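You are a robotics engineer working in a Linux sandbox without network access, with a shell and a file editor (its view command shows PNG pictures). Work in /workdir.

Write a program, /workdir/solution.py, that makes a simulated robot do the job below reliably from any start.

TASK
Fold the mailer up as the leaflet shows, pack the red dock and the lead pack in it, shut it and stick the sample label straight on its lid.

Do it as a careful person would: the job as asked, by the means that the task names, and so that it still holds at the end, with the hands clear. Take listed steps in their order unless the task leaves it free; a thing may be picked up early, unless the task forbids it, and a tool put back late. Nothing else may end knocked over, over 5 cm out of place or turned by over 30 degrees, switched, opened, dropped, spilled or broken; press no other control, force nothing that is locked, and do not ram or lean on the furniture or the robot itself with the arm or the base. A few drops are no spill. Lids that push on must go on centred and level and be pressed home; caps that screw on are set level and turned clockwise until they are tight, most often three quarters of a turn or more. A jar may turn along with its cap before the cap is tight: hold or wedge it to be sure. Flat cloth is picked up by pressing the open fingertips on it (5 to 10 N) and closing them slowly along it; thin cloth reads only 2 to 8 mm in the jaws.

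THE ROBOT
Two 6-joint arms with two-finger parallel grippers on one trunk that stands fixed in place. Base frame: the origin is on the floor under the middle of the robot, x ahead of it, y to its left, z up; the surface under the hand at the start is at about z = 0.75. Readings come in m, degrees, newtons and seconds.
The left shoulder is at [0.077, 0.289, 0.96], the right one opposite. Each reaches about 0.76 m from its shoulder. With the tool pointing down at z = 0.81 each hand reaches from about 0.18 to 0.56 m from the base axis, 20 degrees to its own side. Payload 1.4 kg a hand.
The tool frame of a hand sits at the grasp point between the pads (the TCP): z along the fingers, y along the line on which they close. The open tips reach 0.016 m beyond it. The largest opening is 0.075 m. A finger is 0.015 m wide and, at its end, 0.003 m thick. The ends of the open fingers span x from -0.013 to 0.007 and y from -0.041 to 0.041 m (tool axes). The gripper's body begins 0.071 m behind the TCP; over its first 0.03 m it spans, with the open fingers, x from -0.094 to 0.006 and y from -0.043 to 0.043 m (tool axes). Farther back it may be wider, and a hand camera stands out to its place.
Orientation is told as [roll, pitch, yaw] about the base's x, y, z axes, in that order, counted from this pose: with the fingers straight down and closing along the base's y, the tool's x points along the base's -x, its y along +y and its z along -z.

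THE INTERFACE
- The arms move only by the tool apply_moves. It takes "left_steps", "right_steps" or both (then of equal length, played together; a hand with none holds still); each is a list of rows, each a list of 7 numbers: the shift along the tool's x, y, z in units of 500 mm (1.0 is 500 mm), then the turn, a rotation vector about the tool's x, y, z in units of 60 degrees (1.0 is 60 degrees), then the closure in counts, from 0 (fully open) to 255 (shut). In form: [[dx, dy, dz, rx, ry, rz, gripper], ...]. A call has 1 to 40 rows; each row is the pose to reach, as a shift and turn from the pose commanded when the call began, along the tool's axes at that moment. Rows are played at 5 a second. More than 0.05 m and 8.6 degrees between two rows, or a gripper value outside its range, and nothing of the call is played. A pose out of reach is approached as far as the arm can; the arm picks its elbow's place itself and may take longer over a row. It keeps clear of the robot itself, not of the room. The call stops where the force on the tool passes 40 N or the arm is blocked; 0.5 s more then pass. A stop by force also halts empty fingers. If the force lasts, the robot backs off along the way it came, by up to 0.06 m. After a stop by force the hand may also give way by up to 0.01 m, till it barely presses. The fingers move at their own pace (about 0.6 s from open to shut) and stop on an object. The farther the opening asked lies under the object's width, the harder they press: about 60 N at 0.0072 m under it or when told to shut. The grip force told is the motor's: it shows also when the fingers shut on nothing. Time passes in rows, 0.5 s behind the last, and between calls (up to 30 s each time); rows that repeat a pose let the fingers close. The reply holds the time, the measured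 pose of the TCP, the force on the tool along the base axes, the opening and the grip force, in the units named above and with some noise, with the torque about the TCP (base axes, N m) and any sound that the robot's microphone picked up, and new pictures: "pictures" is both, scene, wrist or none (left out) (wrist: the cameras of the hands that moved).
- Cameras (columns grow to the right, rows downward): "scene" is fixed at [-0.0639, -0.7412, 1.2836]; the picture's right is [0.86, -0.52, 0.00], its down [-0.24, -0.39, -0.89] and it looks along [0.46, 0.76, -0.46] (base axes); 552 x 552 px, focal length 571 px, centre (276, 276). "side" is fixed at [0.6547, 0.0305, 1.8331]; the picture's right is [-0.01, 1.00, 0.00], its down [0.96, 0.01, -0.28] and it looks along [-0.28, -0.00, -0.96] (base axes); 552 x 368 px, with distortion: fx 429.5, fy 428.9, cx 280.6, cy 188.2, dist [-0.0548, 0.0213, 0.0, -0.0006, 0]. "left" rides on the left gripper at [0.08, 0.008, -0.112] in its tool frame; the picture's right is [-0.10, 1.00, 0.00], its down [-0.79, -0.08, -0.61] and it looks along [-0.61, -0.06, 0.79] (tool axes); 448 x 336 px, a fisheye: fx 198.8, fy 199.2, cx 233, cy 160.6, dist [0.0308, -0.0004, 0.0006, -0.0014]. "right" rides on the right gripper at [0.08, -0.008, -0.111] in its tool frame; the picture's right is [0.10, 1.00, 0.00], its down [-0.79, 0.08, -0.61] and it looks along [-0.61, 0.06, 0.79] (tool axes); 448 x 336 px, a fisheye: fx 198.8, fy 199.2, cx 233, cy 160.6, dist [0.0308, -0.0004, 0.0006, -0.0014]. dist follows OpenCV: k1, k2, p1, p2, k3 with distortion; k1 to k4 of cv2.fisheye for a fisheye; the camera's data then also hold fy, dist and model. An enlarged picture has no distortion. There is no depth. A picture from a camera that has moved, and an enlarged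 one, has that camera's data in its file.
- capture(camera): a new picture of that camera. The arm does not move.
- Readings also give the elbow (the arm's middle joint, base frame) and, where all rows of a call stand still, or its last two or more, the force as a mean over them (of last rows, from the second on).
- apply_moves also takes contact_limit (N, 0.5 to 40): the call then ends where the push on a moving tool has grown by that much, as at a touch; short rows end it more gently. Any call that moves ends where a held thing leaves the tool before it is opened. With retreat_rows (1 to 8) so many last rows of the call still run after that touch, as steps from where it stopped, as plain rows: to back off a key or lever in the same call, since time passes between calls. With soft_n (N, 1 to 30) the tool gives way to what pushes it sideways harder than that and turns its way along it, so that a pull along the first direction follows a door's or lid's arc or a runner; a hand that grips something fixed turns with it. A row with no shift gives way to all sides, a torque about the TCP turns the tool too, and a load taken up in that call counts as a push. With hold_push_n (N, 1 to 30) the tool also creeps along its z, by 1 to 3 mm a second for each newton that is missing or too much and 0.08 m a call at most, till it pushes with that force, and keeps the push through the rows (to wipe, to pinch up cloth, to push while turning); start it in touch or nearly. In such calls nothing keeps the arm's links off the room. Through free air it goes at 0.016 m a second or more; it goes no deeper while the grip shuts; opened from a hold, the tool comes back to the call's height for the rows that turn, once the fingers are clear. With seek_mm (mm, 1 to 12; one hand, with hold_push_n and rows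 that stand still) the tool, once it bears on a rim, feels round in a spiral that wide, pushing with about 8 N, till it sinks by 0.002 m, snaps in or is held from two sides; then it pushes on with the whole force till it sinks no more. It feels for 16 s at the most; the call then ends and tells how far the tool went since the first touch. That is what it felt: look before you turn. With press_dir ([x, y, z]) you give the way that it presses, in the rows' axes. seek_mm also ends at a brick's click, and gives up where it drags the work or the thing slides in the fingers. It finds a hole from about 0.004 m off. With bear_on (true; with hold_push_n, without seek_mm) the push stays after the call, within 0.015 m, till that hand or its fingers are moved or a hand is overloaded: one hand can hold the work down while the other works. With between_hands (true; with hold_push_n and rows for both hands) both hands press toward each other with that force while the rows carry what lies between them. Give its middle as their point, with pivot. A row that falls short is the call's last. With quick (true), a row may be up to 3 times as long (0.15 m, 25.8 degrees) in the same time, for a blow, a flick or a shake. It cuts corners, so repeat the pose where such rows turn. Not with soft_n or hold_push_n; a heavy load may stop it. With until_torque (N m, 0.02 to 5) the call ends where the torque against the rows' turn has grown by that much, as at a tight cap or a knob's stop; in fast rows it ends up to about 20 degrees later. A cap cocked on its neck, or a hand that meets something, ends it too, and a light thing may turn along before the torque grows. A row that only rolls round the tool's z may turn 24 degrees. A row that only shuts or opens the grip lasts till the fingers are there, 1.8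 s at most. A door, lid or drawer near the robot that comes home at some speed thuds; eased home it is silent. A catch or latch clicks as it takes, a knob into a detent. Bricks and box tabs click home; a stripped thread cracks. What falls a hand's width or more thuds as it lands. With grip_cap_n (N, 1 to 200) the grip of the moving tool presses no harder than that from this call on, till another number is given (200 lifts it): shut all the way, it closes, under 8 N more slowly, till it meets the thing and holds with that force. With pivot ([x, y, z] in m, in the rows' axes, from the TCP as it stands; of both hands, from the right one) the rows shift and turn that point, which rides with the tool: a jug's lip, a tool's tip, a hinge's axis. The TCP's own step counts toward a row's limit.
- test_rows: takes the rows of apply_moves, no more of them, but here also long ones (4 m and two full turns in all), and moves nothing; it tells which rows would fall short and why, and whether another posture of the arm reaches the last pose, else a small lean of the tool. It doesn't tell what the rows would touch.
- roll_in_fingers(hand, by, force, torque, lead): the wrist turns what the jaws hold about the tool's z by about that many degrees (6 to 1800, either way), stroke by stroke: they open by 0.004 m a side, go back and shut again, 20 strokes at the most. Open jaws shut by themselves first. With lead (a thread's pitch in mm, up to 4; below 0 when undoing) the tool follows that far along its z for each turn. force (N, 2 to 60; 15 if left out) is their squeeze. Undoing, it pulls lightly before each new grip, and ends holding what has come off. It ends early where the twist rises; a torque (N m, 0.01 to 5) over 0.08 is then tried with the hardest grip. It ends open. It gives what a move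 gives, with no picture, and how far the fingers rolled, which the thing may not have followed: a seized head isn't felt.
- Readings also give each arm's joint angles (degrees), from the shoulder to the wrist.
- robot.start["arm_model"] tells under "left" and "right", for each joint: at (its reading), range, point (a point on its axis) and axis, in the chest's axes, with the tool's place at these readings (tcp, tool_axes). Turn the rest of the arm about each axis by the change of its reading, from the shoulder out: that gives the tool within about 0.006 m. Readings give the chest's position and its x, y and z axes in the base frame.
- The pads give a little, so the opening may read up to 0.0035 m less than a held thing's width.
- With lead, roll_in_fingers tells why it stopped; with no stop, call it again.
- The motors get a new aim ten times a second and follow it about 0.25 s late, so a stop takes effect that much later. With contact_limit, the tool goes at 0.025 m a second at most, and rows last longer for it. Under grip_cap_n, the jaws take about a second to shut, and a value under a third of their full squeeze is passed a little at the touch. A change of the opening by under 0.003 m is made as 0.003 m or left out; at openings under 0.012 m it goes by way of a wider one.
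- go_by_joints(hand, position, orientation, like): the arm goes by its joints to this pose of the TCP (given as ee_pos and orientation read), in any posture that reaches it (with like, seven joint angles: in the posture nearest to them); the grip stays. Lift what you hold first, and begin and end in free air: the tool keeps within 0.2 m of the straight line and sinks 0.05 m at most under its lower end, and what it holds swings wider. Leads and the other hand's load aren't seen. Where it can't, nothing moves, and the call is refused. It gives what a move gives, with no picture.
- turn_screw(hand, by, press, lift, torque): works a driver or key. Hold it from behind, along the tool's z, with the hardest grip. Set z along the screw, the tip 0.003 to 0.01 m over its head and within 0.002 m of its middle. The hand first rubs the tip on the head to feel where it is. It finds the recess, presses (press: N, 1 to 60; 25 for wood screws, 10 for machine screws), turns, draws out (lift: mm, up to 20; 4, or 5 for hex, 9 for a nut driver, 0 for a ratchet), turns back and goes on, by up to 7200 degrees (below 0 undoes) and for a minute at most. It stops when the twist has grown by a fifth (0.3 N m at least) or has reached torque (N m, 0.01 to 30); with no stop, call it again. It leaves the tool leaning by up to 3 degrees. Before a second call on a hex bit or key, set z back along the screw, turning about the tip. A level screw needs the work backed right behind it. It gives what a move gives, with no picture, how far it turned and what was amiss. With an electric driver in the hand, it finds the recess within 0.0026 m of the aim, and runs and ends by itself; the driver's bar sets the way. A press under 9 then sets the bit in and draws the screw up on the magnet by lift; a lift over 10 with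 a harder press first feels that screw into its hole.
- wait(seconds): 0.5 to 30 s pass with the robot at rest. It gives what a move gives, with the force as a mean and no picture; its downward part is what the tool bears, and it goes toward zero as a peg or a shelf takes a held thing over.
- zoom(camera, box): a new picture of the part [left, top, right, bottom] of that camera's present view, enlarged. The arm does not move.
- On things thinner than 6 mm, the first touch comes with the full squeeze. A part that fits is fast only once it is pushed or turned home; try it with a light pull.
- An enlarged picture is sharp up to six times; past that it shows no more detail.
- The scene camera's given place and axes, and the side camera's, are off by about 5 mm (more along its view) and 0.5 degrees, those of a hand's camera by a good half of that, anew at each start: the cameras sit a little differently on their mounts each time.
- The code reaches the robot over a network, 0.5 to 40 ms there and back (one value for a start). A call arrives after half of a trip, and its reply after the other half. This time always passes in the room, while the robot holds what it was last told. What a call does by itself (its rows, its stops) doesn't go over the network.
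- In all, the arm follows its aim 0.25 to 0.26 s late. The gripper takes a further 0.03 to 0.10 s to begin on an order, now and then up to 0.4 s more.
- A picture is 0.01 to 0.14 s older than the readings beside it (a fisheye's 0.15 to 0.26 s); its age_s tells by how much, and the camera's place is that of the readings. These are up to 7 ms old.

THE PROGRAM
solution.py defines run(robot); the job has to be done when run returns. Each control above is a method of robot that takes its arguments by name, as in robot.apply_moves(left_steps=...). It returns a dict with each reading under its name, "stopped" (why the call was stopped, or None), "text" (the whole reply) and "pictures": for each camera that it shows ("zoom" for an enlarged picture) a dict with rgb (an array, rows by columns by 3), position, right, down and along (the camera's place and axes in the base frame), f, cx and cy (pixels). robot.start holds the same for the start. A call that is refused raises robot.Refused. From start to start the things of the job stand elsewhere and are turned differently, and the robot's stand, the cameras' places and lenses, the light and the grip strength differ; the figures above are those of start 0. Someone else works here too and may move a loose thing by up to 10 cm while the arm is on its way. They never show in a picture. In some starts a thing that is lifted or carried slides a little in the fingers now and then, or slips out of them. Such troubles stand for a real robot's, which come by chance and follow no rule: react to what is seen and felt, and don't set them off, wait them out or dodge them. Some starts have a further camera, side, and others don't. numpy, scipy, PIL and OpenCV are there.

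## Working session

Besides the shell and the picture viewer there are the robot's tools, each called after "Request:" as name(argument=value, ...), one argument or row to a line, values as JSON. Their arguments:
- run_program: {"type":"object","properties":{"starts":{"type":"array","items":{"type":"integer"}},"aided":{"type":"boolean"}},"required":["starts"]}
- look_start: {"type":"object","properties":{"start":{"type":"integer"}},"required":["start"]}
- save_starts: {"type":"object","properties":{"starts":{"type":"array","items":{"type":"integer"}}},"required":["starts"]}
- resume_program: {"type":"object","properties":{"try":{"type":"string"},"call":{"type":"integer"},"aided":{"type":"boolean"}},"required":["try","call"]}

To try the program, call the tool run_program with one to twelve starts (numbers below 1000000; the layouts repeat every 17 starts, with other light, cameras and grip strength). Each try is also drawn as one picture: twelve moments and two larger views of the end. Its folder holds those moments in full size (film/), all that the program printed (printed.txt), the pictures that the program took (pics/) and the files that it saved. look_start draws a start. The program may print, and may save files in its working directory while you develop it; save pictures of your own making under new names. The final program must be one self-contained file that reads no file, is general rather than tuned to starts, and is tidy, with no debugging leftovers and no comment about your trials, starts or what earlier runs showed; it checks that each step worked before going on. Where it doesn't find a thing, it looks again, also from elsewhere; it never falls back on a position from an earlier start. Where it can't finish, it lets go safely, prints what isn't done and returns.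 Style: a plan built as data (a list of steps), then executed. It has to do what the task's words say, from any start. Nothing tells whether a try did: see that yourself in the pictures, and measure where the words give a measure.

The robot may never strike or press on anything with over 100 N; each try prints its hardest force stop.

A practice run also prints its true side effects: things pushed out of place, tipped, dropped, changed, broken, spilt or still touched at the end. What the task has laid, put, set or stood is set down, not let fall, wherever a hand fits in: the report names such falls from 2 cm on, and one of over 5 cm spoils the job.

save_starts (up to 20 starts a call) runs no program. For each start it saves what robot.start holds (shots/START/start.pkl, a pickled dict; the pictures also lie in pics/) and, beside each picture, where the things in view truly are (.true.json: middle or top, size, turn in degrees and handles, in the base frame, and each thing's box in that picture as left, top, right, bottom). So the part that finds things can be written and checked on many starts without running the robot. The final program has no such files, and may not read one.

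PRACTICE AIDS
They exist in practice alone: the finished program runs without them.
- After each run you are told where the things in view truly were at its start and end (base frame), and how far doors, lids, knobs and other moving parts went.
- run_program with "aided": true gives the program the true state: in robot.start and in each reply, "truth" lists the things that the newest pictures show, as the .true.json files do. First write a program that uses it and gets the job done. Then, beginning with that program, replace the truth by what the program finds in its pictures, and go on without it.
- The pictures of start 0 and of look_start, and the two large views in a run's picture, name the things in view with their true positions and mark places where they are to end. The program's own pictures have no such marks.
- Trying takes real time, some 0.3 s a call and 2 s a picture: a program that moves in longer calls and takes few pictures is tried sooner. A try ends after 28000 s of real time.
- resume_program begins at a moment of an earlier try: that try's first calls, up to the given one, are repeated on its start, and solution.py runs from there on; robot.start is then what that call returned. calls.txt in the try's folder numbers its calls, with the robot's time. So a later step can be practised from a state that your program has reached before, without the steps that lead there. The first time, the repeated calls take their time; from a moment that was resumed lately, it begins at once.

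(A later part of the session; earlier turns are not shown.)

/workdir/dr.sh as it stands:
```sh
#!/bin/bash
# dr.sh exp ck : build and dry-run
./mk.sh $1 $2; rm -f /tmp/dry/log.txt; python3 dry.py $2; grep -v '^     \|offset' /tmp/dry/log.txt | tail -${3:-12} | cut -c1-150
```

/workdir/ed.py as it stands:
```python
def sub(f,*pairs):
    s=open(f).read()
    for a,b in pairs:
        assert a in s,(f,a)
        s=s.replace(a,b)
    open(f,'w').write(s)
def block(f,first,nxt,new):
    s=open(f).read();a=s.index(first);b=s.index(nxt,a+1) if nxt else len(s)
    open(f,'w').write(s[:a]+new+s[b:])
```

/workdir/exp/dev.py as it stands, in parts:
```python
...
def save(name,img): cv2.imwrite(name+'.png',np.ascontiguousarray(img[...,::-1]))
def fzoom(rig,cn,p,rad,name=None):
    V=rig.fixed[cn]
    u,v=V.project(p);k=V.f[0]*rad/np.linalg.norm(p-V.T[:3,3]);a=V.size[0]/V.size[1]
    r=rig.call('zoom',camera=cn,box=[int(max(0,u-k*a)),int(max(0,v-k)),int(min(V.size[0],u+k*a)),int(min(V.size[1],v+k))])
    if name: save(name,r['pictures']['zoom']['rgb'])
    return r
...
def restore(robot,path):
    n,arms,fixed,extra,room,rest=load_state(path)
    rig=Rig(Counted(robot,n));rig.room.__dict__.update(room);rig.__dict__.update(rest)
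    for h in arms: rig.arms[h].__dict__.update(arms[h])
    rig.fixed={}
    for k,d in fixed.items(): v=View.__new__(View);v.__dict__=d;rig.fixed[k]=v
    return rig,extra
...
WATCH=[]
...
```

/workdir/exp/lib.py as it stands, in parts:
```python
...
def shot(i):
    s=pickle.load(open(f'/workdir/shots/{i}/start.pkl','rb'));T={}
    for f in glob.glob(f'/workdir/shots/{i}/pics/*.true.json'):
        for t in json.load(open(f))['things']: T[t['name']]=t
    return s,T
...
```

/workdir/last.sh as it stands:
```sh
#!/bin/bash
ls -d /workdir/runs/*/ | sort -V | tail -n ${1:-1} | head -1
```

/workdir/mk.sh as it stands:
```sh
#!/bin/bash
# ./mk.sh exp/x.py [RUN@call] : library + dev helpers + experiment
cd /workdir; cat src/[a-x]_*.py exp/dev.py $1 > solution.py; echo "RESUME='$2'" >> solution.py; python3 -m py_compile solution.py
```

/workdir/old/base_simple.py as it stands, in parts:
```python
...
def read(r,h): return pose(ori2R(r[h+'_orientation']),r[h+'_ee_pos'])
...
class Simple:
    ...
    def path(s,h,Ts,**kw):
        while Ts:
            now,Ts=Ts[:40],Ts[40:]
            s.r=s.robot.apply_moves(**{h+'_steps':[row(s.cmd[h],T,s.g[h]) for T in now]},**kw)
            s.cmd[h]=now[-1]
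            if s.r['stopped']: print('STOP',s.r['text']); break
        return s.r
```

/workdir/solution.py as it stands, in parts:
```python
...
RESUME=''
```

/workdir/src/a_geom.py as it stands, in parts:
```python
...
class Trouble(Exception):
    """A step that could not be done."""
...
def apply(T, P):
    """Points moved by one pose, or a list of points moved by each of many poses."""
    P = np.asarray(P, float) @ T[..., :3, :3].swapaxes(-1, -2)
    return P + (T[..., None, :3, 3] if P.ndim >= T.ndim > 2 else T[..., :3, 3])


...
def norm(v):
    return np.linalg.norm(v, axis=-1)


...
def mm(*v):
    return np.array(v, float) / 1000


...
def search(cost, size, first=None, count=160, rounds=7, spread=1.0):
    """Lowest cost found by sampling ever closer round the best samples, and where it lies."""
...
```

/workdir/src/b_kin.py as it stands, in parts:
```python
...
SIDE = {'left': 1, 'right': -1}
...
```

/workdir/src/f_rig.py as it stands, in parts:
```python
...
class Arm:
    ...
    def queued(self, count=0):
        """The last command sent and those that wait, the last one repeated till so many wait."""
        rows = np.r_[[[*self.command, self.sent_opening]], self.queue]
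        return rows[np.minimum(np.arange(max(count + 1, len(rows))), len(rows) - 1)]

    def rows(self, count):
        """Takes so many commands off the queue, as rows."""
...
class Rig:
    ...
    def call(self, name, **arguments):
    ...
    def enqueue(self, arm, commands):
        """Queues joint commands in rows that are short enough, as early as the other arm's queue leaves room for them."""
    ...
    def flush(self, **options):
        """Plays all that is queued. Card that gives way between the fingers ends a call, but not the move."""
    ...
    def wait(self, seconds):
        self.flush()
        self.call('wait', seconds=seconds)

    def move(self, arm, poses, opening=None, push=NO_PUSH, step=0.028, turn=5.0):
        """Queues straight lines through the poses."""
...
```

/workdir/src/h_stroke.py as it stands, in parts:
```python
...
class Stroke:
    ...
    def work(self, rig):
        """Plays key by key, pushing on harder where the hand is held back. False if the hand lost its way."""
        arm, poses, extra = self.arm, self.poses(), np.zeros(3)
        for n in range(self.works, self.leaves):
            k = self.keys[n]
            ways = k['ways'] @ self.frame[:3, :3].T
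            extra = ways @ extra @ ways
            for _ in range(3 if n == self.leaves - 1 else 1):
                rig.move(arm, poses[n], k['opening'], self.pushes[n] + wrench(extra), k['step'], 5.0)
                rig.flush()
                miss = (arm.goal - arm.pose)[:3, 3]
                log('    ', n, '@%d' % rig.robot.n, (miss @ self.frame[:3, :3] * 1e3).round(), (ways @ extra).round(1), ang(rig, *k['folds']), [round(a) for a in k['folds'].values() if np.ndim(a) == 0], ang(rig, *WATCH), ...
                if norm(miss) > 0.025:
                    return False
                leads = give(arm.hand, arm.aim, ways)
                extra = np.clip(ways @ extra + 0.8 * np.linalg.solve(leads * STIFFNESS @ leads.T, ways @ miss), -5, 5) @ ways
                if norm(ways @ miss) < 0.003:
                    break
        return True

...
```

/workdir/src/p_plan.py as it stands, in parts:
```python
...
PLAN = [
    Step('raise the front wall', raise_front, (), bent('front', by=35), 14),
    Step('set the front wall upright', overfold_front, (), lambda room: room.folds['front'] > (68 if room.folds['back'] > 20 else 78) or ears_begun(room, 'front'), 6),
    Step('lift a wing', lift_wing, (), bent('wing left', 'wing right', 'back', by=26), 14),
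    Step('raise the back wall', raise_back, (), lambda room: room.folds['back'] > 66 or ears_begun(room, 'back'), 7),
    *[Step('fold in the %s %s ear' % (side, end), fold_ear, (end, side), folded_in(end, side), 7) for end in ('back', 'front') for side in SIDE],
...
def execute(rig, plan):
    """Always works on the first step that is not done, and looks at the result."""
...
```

View /workdir/v/a.png

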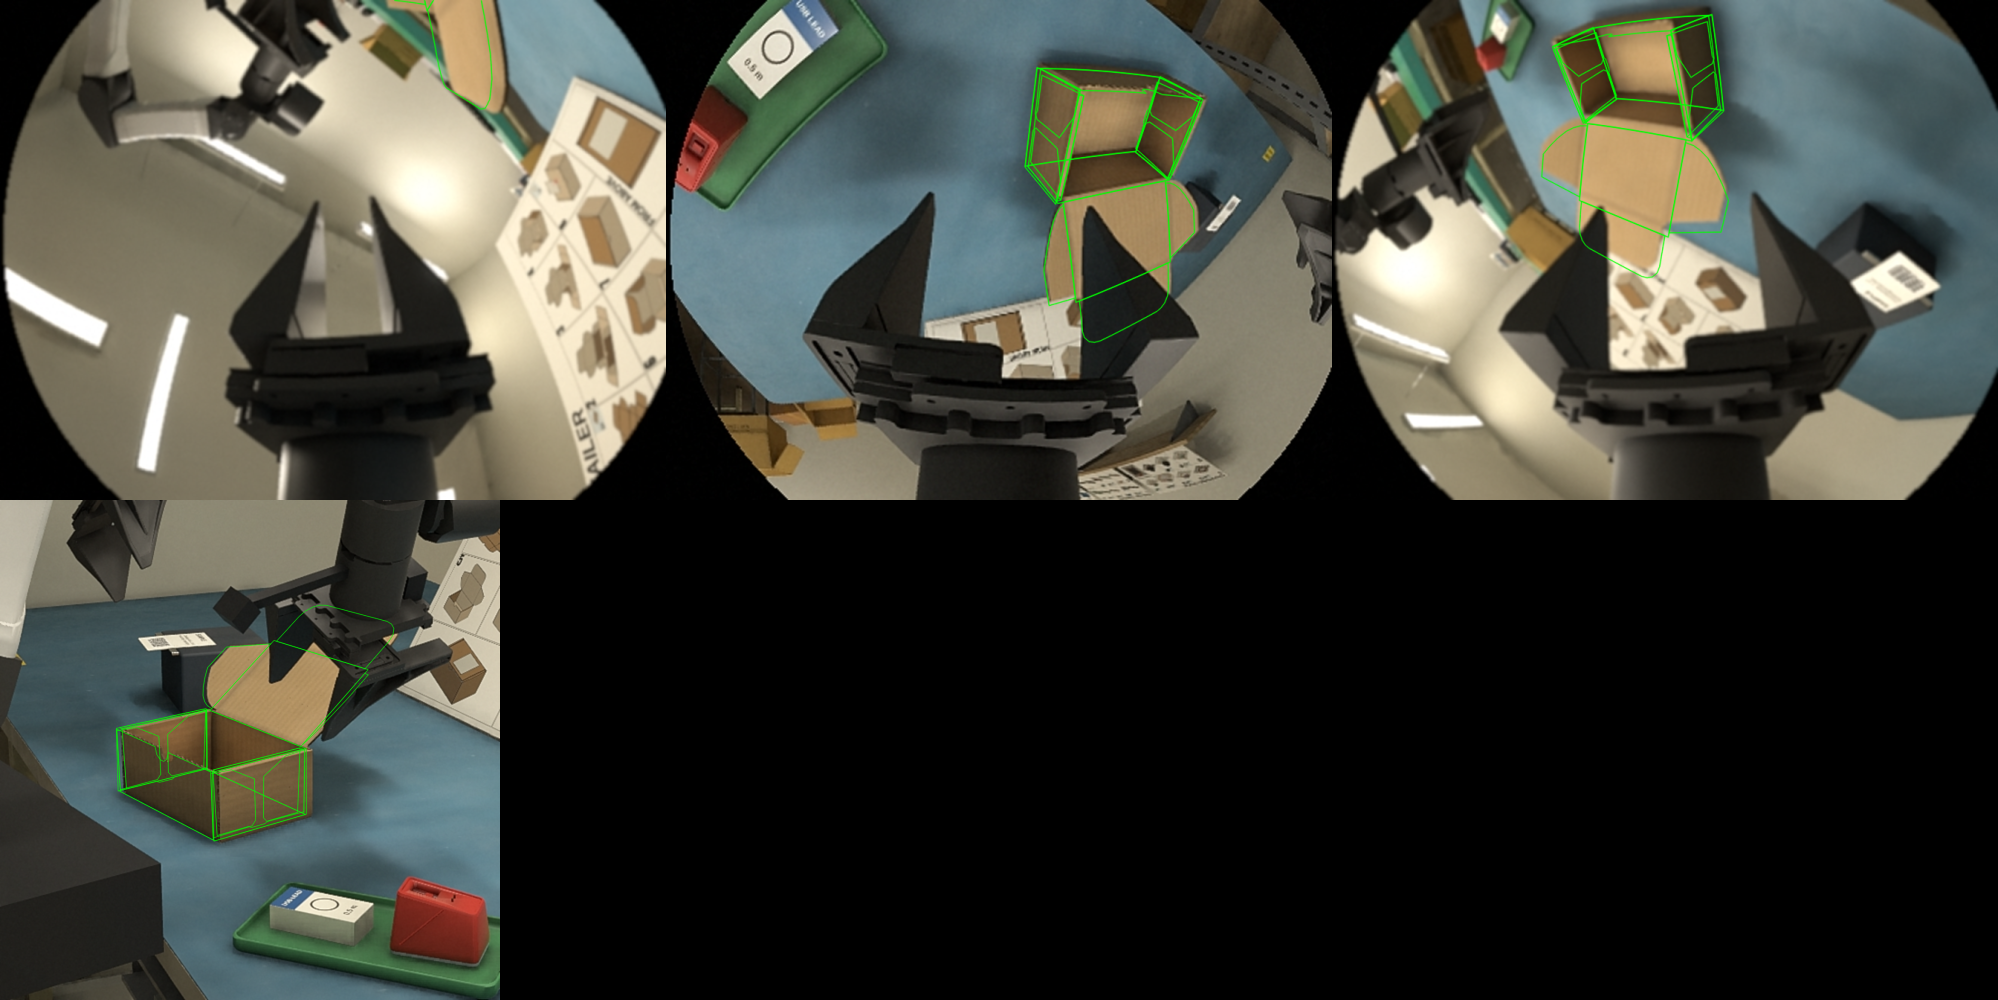

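```bash
cd /workdir && grep -n "left the tool" runs/062_start19/log.txt | cut -c1-150; cat > /tmp/n2.py <<'E'
exec(open('/workdir/exp/lib.py').read())
class R: start=shot(3)[0];Refused=Exception
run=sys.argv[1]
A=pickle.load(open('/workdir/runs/%s/auto.pkl'%run,'rb'))
for n in sorted(A):
    if int(sys.argv[2])<=n<=int(sys.argv[3]):
        rig,_=restore(R,'%s@%d'%(run,n))
        print(n,*[((a.pose-a.goal)[:3,3]*1e3).round() for a in rig.arms.values()])
E
python3 /tmp/n2.py 062_start19 368 392
```

```text
249:   ! 378 stopped in row 2 (right hand): the held thing left the tool; the commanded pose is now the measured one
368 [-4.  7. -4.] [3. 2. 3.]
369 [-4.  7. -4.] [-0.  0. -1.]
370 [-4.  7. -4.] [ 1. -0. -1.]
371 [-4.  7. -4.] [-0. -1. -2.]
372 [-4.  7. -4.] [-2. -5. -2.]
373 [-4.  7. -4.] [-1. -4. -1.]
374 [-4.  7. -4.] [-3. -1. -1.]
375 [-4.  7. -4.] [-5. -4.  0.]
376 [-4.  7. -4.] [-5. -4. -2.]
377 [-4.  7. -4.] [-6. -2.  1.]
378 [-2.  5. -1.] [-2.  0.  0.]
379 [-2.  6. -0.] [-1.  2. -0.]
380 [-1.  4.  0.] [ 1. -1.  1.]
381 [-1.  3.  0.] [-2. -3. -1.]
382 [-1.  3.  0.] [-3. -2. -3.]
383 [-1.  3.  0.] [-8. -4. -7.]
384 [-1.  3.  0.] [-8. -4. -7.]
385 [-1.  3.  0.] [ 2. -1.  1.]
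386 [ 17. -10.  46.] [-1. -0. -2.]
390 [ 17. -11.  46.] [-2.  0. -1.]
391 [11. -6. 94.] [-2.  0. -1.]
```

```bash
cd /workdir && cat > /tmp/e.py <<'E'
from ed import *
block('src/f_rig.py','    def flush(self, **options):','    def wait(self, seconds):','''    def flush(self, **options):
        """Plays all that is queued. Card that gives way between the fingers ends a call and drops both commands, but not the move."""
        while count := min(40, max(len(arm.queue) for arm in self.arms.values())):
            queues = {arm: arm.queued() for arm in self.arms.values()}
            reply = self.call('apply_moves', **{arm.hand + '_steps': arm.rows(count) for arm in queues if len(arm.queue)}, **options)
            if gave_way := re.search(r'row (\\d+).*left the tool', reply['stopped'] or ''):
                for arm in queues:
                    arm.command, arm.queue = arm.q.copy(), arm.queue[:0]
                for arm, queue in queues.items():
                    self.enqueue(arm, queue[min(int(gave_way[1]), len(queue) - 1):])
            elif reply['stopped'] or 'out of reach' in reply['text']:
                self.relax()
                raise Trouble('a move fell short: %s' % (reply['stopped'] or 'out of reach'))

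    def relax(self):
        """Sends each hand to where it is, so that its command is known again."""
        for hand, arm in self.arms.items():
            self.call('go_by_joints', hand=hand, position=list(self.reply[hand + '_ee_pos']), orientation=list(self.reply[hand + '_orientation']))
            arm.relax()

''')
E
python3 /tmp/e.py; cat > exp/k2.py <<'E'
def main(robot):
    rig,X=restore(robot,RESUME)
    WATCH[:]=['lid','tuck','wing left','wing right']
    rig.relax()
    execute(rig,[s._replace(tries=min(s.tries,2)) for s in PLAN[-6:-1]])
E
cat dry.py; ./dr.sh exp/k2.py 062_start19@390 30
```

```text
"""dry.py RUN/ck.pkl : runs solution.py on an ideal fake robot (reach check only)"""
import sys,pickle,io,contextlib,traceback,os
import numpy as np
G={'__name__':'sol'};exec(compile(open('/workdir/solution.py').read(),'solution.py','exec'),G)
globals().update({k:G[k] for k in('fk','ik','pose','rv','Rotation','DOWN','FRICTION','BACKLASH')})
n,arms,fixed,extra,*_=G['load_state'](sys.argv[1])
S=pickle.load(open('/workdir/shots/9/start.pkl','rb'))
class Fake:
    class Refused(Exception): pass
    def __init__(s):
        s.q={h:a['q'].copy() for h,a in arms.items()};s.t=0;s.w={h:a['width'] for h,a in arms.items()};s.start=s.reply()
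    def reply(s):
        r={'text':'heard: click' if RIG and any(len(a.push)>3 and a.push[2]<-20 and a.push[3:].any() for a in RIG[0].arms.values()) else '','stopped':None,'t':s.t,'truth':[],'pictures':dict(S['pictures'],zoom=S['pictures']['scene'])}
        for h,q in s.q.items():
            T=fk(h,q)@G['inv'](G['TIP']);r[h+'_ee_pos']=T[:3,3];r[h+'_orientation']=Rotation.from_matrix(T[:3,:3]@DOWN).as_euler('xyz',degrees=True)
            r[h+'_joint angles']=np.insert(np.degrees(q),2,0);r[h+'_gripper_width']=s.w[h];r[h+'_contact_force']=r[h+'_mean force']=r[h+'_torque']=[0,0,0];r[h+'_gripper_force']=0
        return r
    def apply_moves(s,**k):
        for h in s.q:
            if h+'_steps' in k:
                rows=np.array(k[h+'_steps']);assert len(rows)<=40
                Ds=[np.eye(4)]+[pose(rv(np.radians(60*r[3:6])),0.5*r[:3]) for r in rows]
                for A,B in zip(Ds,Ds[1:]):
                    d,a=G['gap'](A,B)
                    if d>0.05 or a>8.6: print('ROW TOO LONG',h,d,a)
                s.w[h]=0.075*(1-rows[-1,6]/255);n=len(rows)
                s.q[h]=RIG[0].arms[h].aim.copy()
        s.t+=0.5+0.2*n
        return s.reply()
    def __getattr__(s,k): return lambda **kw:s.reply()
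RIG=[];_i=G['Rig'].__init__
def init(self,*a): _i(self,*a);RIG[:]=[self]
G['Rig'].__init__=init;G['hand_error']=lambda *a:np.eye(4)
def _look(rig): G['watch'](rig);rig.room.worked={};G['report'](rig)
G['look']=_look
os.makedirs('/tmp/dry',exist_ok=True);os.chdir('/tmp/dry')
f=Fake();out=io.StringIO()
try:
    with contextlib.redirect_stdout(out): G['run'](f)
    print('dry ok, t=%.0f'%f.t, out.getvalue()[-int(sys.argv[2]):] if len(sys.argv)>2 else '')
except Exception: print(out.getvalue()[-300:]);print(''.join(traceback.format_exc().splitlines(True)[3:])[-700:])
for l in out.getvalue().splitlines():
    if 'TOO LONG' in l or 'CLASH' in l: print(l)
dry ok, t=96 
## bend the tuck
   plan left 0.34 [0.2]
    feel [1.  1.6 0.6]
== @407 t25 q0.00/0 back=90 BEL=90 BER=90 front=90 FEL=90 FER=90 IL=90 IR=90 lid=-34 OL=92 OR=90 TL=90 TR=90 tuck=80 WR=36 M 394 -118 3
## bend the left wing
   plan left 0 0.0 [0.] 0.16 [ 0.2 -0.1  0.2  0.   0. ]
    feel [ 0.4  1.4 -0. ]
== @419 t44 q0.00/0 back=90 BEL=90 BER=90 front=90 FEL=90 FER=90 IL=90 IR=90 lid=-34 OL=92 OR=90 TL=90 TR=90 tuck=80 WL=50 WR=36 M 394 -118 3
## crease the left wing
   plan left 0 0.21 [-0.7] 0.17 [ 0.3 -0.3  0.1 -0.3  0.1]
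== @433 t62 q0.00/0 back=90 BEL=90 BER=90 front=90 FEL=90 FER=90 IL=90 IR=90 lid=-34 OL=92 OR=90 TL=90 TR=90 tuck=80 WL=92 WR=36 M 394 -118 3
## crease the right wing
   plan right 3 0.76 [-0.4] 0.22 [-0.4 -0.2  0.6 -0.4 -0.5]
   place 0.3 5.9 0.76 [ 0.378 -0.011] 1
   plan left 0.0 [0.]
== @441 t77 q0.00/0 back=90 BEL=90 BER=90 front=90 FEL=90 FER=90 IL=90 IR=90 lid=-34 OL=92 OR=90 TL=90 TR=90 tuck=80 WL=92 WR=36 M 378 -11 1
## crease the right wing
   plan right 2 0.69 [-0.6] 0.17 [-0.2 -0.4  0.1 -0.2 -0.2]
   place 0.3 0.1 0.69 [ 0.387 -0.006] -1
== @455 t96 q0.00/0 back=90 BEL=90 BER=90 front=90 FEL=90 FER=90 IL=90 IR=90 lid=-34 OL=92 OR=90 TL=90 TR=90 tuck=80 WL=92 WR=92 M 378 -11 1
```

```bash
cd /workdir && cat >> exp/dev.py <<'E'
FILM=[]
def snap(rig,name=None):
    for cam in FILM:
        if cam in rig.fixed: fzoom(rig,cam,apply(rig.room.M,mm(40,0,70)),0.16,'f%03d_%s'%(rig.robot.n,cam))
        elif cam in SIDE: save('f%03d_%s'%(rig.robot.n,cam),rig.call('capture',camera=cam)['pictures'][cam]['rgb'])
E
python3 - <<'E'
import sys;sys.path.insert(0,'/workdir')
from ed import *
sub('/workdir/src/h_stroke.py',("                if norm(miss) > 0.025:","                snap(rig)  # DEV\n                if norm(miss) > 0.025:"))
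sub('/workdir/exp/k2.py',("    rig.relax()","    rig.relax();FILM[:]=['scene']"))
E
cat > film.py <<'E'
"""film.py [run] first last [cols] [h] [pattern]"""
import sys,glob,os,cv2,numpy as np
a=sys.argv[1:]
run=sorted(glob.glob('/workdir/runs/'+a.pop(0)+'*'))[-1]
lo,hi=int(a[0]),int(a[1]);cols=int(a[2]) if len(a)>2 else 5;h=int(a[3]) if len(a)>3 else 300;pat=a[4] if len(a)>4 else ''
ims=[]
for f in sorted(glob.glob(run+'/f[0-9]*'+pat+'*.png')):
    n=int(os.path.basename(f)[1:].split('_')[0])
    if lo<=n<=hi:
        i=cv2.imread(f);i=cv2.resize(i,(i.shape[1]*h//i.shape[0],h),interpolation=cv2.INTER_AREA);cv2.putText(i,str(n),(4,16),0,0.55,(0,255,255),2);ims.append(i)
rows=[np.hstack(ims[k:k+cols]) for k in range(0,len(ims),cols)];w=max(r.shape[1] for r in rows)
cv2.imwrite('/workdir/v/a.png',np.vstack([np.pad(r,((0,0),(0,w-r.shape[1]),(0,0))) for r in rows]));print(len(ims))
E
./mk.sh exp/k2.py 062_start19@390
```

```text
(no output)
```

Request:
resume_program(
  try="062_start19",
  call=390,
  aided=true,
)

```text
start 19: the program ran to its end; ended at 802 s after 130 calls; force stops 0; side effects: none; picture: runs/063_start19/film.png
truly, at the start (base frame, m): mailer middle [0.443, -0.196, 0.751], turned -73.0 degrees; red dock middle [0.367, -0.479, 0.778], turned 34.0 degrees; mailer inside top [0.447, -0.195, 0.752], turned -73.0 degrees; lead pack middle [0.319, -0.399, 0.764], turned 28.0 degrees; sample label middle [0.545, 0.19, 0.825], turned -109.0 degrees; mailer left front ear middle [0.336, -0.124, 0.751], turned to -0.0 degrees (shut 90.0, open 0.0); mailer left inner wall middle [0.391, -0.023, 0.751], turned to -0.0 degrees (shut 90.0, open 0.0); mailer left wall top middle [0.401, -0.055, 0.751], turned to -0.0 degrees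 (shut 90.0, open 0.0); sample tray middle [0.344, -0.44, 0.756], turned 31.0 degrees; mailer right front ear middle [0.395, -0.316, 0.751], turned to -0.0 degrees (shut 90.0, open 0.0); mailer front wall middle [0.364, -0.22, 0.751], turned to 0.0 degrees (shut 90.0, open 0.0); mailer left outer wall middle [0.411, -0.088, 0.751], turned to -0.0 degrees (shut 90.0, open 0.0); mailer right outer wall middle [0.476, -0.305, 0.751], turned to -0.0 degrees (shut 90.0, open 0.0); mailer left back ear middle [0.492, -0.076, 0.751], turned to 0.0 degrees (shut 90.0, open 0.0); mailer right wall top middle [0.486, -0.337, 0.751], turned to -0.0 degrees (shut 90.0, open 0.0); mailer right inner wall middle [0.496, -0.369, 0.751], turned to -0.0 degrees (shut 90.0, open 0.0)
truly, at the end (base frame, m): mailer middle [0.383, -0.001, 0.751], turned -91.0 degrees; red dock middle [0.367, -0.479, 0.778], turned 34.0 degrees; mailer inside top [0.387, -0.001, 0.752], turned -91.0 degrees; lead pack middle [0.319, -0.399, 0.764], turned 28.0 degrees; sample label middle [0.545, 0.19, 0.825], turned -109.0 degrees; mailer right wall top middle [0.382, -0.08, 0.815], turned to 90.9 degrees (shut 90.0, open 0.0); mailer left wall top middle [0.384, 0.077, 0.815], turned to 90.2 degrees (shut 90.0, open 0.0); mailer left lid wing middle [0.467, 0.067, 0.861], turned to 97.0 degrees (shut 90.0, open 0.0); mailer right lid wing middle [0.466, -0.073, 0.861], turned to 94.7 degrees (shut 90.0, open 0.0); mailer right outer wall middle [0.382, -0.082, 0.783], turned to 89.6 degrees (shut 90.0, open 0.0); mailer right inner wall middle [0.382, -0.077, 0.784], turned to 88.4 degrees (shut 90.0, open 0.0); mailer left outer wall middle [0.384, 0.08, 0.783], turned to 89.6 degrees (shut 90.0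, open 0.0); mailer left inner wall middle [0.384, 0.075, 0.784], turned to 89.1 degrees (shut 90.0, open 0.0); mailer left front ear middle [0.355, 0.078, 0.781], turned to 89.5 degrees (shut 90.0, open 0.0); mailer right back ear middle [0.411, -0.08, 0.782], turned to 89.5 degrees (shut 90.0, open 0.0); mailer left back ear middle [0.413, 0.077, 0.782], turned to 89.4 degrees (shut 90.0, open 0.0)
truly, parts that move: mailer left front ear turns from 90 (shut) to 0 (open) degrees: -0 at the start, -24.6 to 156.4 on the way, 89.5 at the end; mailer left inner wall turns from 90 (shut) to 0 (open) degrees: -0 at the start, -0 to 118.7 on the way, 89.1 at the end; mailer left wall top turns from 90 (shut) to 0 (open) degrees: -0 at the start, -1.6 to 91.4 on the way, 90.2 at the end; mailer right front ear turns from 90 (shut) to 0 (open) degrees: -0 at the start, -24.6 to 151.7 on the way, 89.5 at the end; mailer front wall turns from 90 (shut) to 0 (open) degrees: 0 at the start, 0 to 148.2 on the way, 90 at the end; mailer left outer wall turns from 90 (shut) to 0 (open) degrees: -0 at the start, -0 to 90.5 on the way, 89.6 at the end; mailer right outer wall turns from 90 (shut) to 0 (open) degrees: -0 at the start, -0 to 90.5 on the way, 89.6 at the end; mailer left back ear turns from 90 (shut) to 0 (open) degrees: 0 at the start, -27.7 to 149.9 on the way, 89.4 at the end
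```

```bash
cd /workdir; cat $(./last.sh)/log.txt | cut -c1-170
```

```text
## bend the tuck
   plan left 0.34 [0.2]
   near 0.62 [-6.5 -0.6  4.5] [-0.2 -0.5 -0.3]
    feel [0.6 0.8 1.2]
     6 @398 [ 5. -3.  7.] [0.] 24/-57 [23, -52] -57/24/1/36 w 1 0
     7 @400 [ 5. -3.  9.] [-0.8] 50/-58 [46, -52] -58/50/1/36 w 1 0
     8 @402 [ 2. -2.  6.] [-1.7] 73/-52 [69, -52] -52/73/1/36 w 1 0
     9 @404 [ 1. -1.  4.] [-2.2] 97/-50 [92, -52] -50/97/1/36 w 1 0
     10 @406 [-0.  0. -6.] [-2.5] 113/-44 [115, -60] -44/113/1/36 w 1 0
     11 @408 [-0. -0. -4.] [-2.1] 138/-59 [138, -72] -59/138/1/36 w 1 0
     11 @410 [-1. -0. -4.] [-1.8] 138/-58 [138, -72] -58/138/1/36 w 1 0
     11 @412 [-1. -1. -3.] [-1.5] 139/-58 [138, -72] -58/139/1/36 w 1 0
== @420 t669 q0.76/1 back=91 BEL=90 BER=90 front=90 FEL=90 FER=90 IL=90 IR=90 lid=-48 OL=92(90) OR=90 TL=90 TR=90 tuck=84 WR=36 M 402 -125 3
## bend the left wing
   plan left 0 0.0 [0.] 0.06 [ 0.3  0.1  0.3 -0.1  0.5]
   near 0.69 [1.9 5.3 3.8] [-0.7  0.  -0.4]
    feel [-0.7  1.1 -0.5]
     6 @426 [-1. -2.  1.] [0.] 40 [41] -48/84/40/36 w 1 0
     7 @428 [-1. -4.  1.] [0.2] 64 [63] -48/84/64/36 w 1 0
     8 @430 [-4. -4. -1.] [0.5] 87 [86] -46/83/87/36 w 1 0
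== @438 t696 q0.79/1 back=91 BEL=90 BER=90 front=91 FEL=90 FER=90 IL=90 IR=90 lid=-49 OL=91 OR=90 TL=90 TR=90 tuck=84 WL=49 WR=36 M 403 -124 3
## crease the left wing
   plan left 0 0.07 [-0.9] 0.06 [ 0.3 -0.1 -0.2 -0.1  0.2]
   near 0.79 [3.2 5.7 2.2] [-0.9 -0.5  0. ]
     2 @442 [ 4.  0. -1.] [0.] 67 [58] -46/83/67/36 w 51 50
     3 @444 [ 5.  1. -2.] [0.1] 86 [78] -46/83/86/36 w 54 55
     4 @446 [ 5.  2. -3.] [0.5] 104 [98] -46/83/104/36 w 54 54
     5 @448 [ 2. -1. -4.] [1.2] 109 [118] -70/83/109/36 w 43 43
     6 @450 [ 0. -2. -3.] [1.] 144 [142] -74/83/144/36 w 33 33
     7 @452 [ 0. -3. -3.] [0.5] 155 [165] -76/83/155/36 w 23 22
== @460 t723 q0.78/1 back=90 BEL=90 BER=90 front=90 FEL=90 FER=90 IL=90 IR=90 lid=-61(-76?) OL=91 OR=89 TL=90 TR=90 tuck=83 WL=74 WR=36 M 402 -124 2
## crease the left wing
   plan left 0 0.02 [-0.8] 0.0 [-0.  -0.3 -0.1  0.   0. ]
   near 0.82 [1.8 5.2 4. ] [-0.5 -1.   0.5]
     2 @465 [ 5.  6. -6.] [0.] 107 [98] -59/83/107/36 w 53 54
     3 @467 [ 2.  2. -6.] [1.6] 122 [118] -58/83/122/36 w 43 43
     4 @469 [ 1. -3. -2.] [2.1] 144 [142] -57/83/144/36 w 33 33
     5 @471 [-3. -4. -2.] [1.3] 164 [165] -62/83/164/36 w 22 22
     5 @473 [-2. -2. -2.] [0.2] 165 [165] -61/83/165/36 w 22 22
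== @481 t750 q0.80/1 back=90 BEL=90 BER=90 front=90 FEL=90 FER=90 IL=90 IR=90 lid=-61 OL=89 OR=90 TL=90 TR=90 tuck=83 WL=97 WR=37 M 403 -124 2
## crease the right wing
   plan right 2 0.62 [-4.] 0.0 [-0.1 -0.2  0.2  0.1 -0. ]
   place 0.3 6.7 0.62 [0.376 0.007] 0
   plan left 0.0 [0.]
   near 0.77 [-1.3  2.5  1.7] [0.3 0.3 0.6]
     6 @487 [1. 2. 3.] [] -99 [] -61/83/97/36 w 2 0
     7 @489 [ 2. -0.  3.] [] -99 [] -61/83/97/36 w 2 0
== @495 t772 q0.78/1 back=91 BEL=90 BER=90 front=89 FEL=90 FER=90 IL=90 IR=90 lid=-60 OL=89 OR=90 TL=90 TR=90 tuck=83 WL=97 WR=36 M 379 2 -1
## crease the right wing
   plan right 2 0.6 [-0.7] 0.05 [ 0.2 -0.2  0.4 -0.4  0.2]
   place 0.5 0.0 0.6 [0.384 0.008] -3
   near 0.89 [-4.  -1.3  0.5] [ 0.2 -0.6  0. ]
     2 @500 [ 3. -1.  4.] [0.] 59 [58] -61/83/97/59 w 50 50
     3 @502 [ 3. -1.  3.] [-0.2] 78 [78] -61/83/97/78 w 56 55
     4 @504 [ 4. -3.  2.] [-0.6] 103 [98] -57/83/97/103 w 53 54
     5 @506 [ 3. -1.  1.] [-1.5] 117 [118] -63/83/97/117 w 42 43
     6 @508 [2. 3. 1.] [-1.6] 138 [142] -60/83/97/138 w 33 33
     7 @510 [1. 4. 1.] [-0.6] 161 [165] -61/82/97/161 w 22 22
     7 @512 [1. 2. 0.] [0.7] 163 [165] -60/82/97/163 w 22 22
== @520 t802 q0.75/1 back=90 BEL=90 BER=90 front=89 FEL=90 FER=90 IL=90 IR=90 lid=-60 OL=92 OR=90 TL=90 TR=90 tuck=82 WL=97 WR=98(95) M 383 2 -1
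```

```bash
cd /workdir && python3 film.py 063 396 474 6 320
```

```text
22
```

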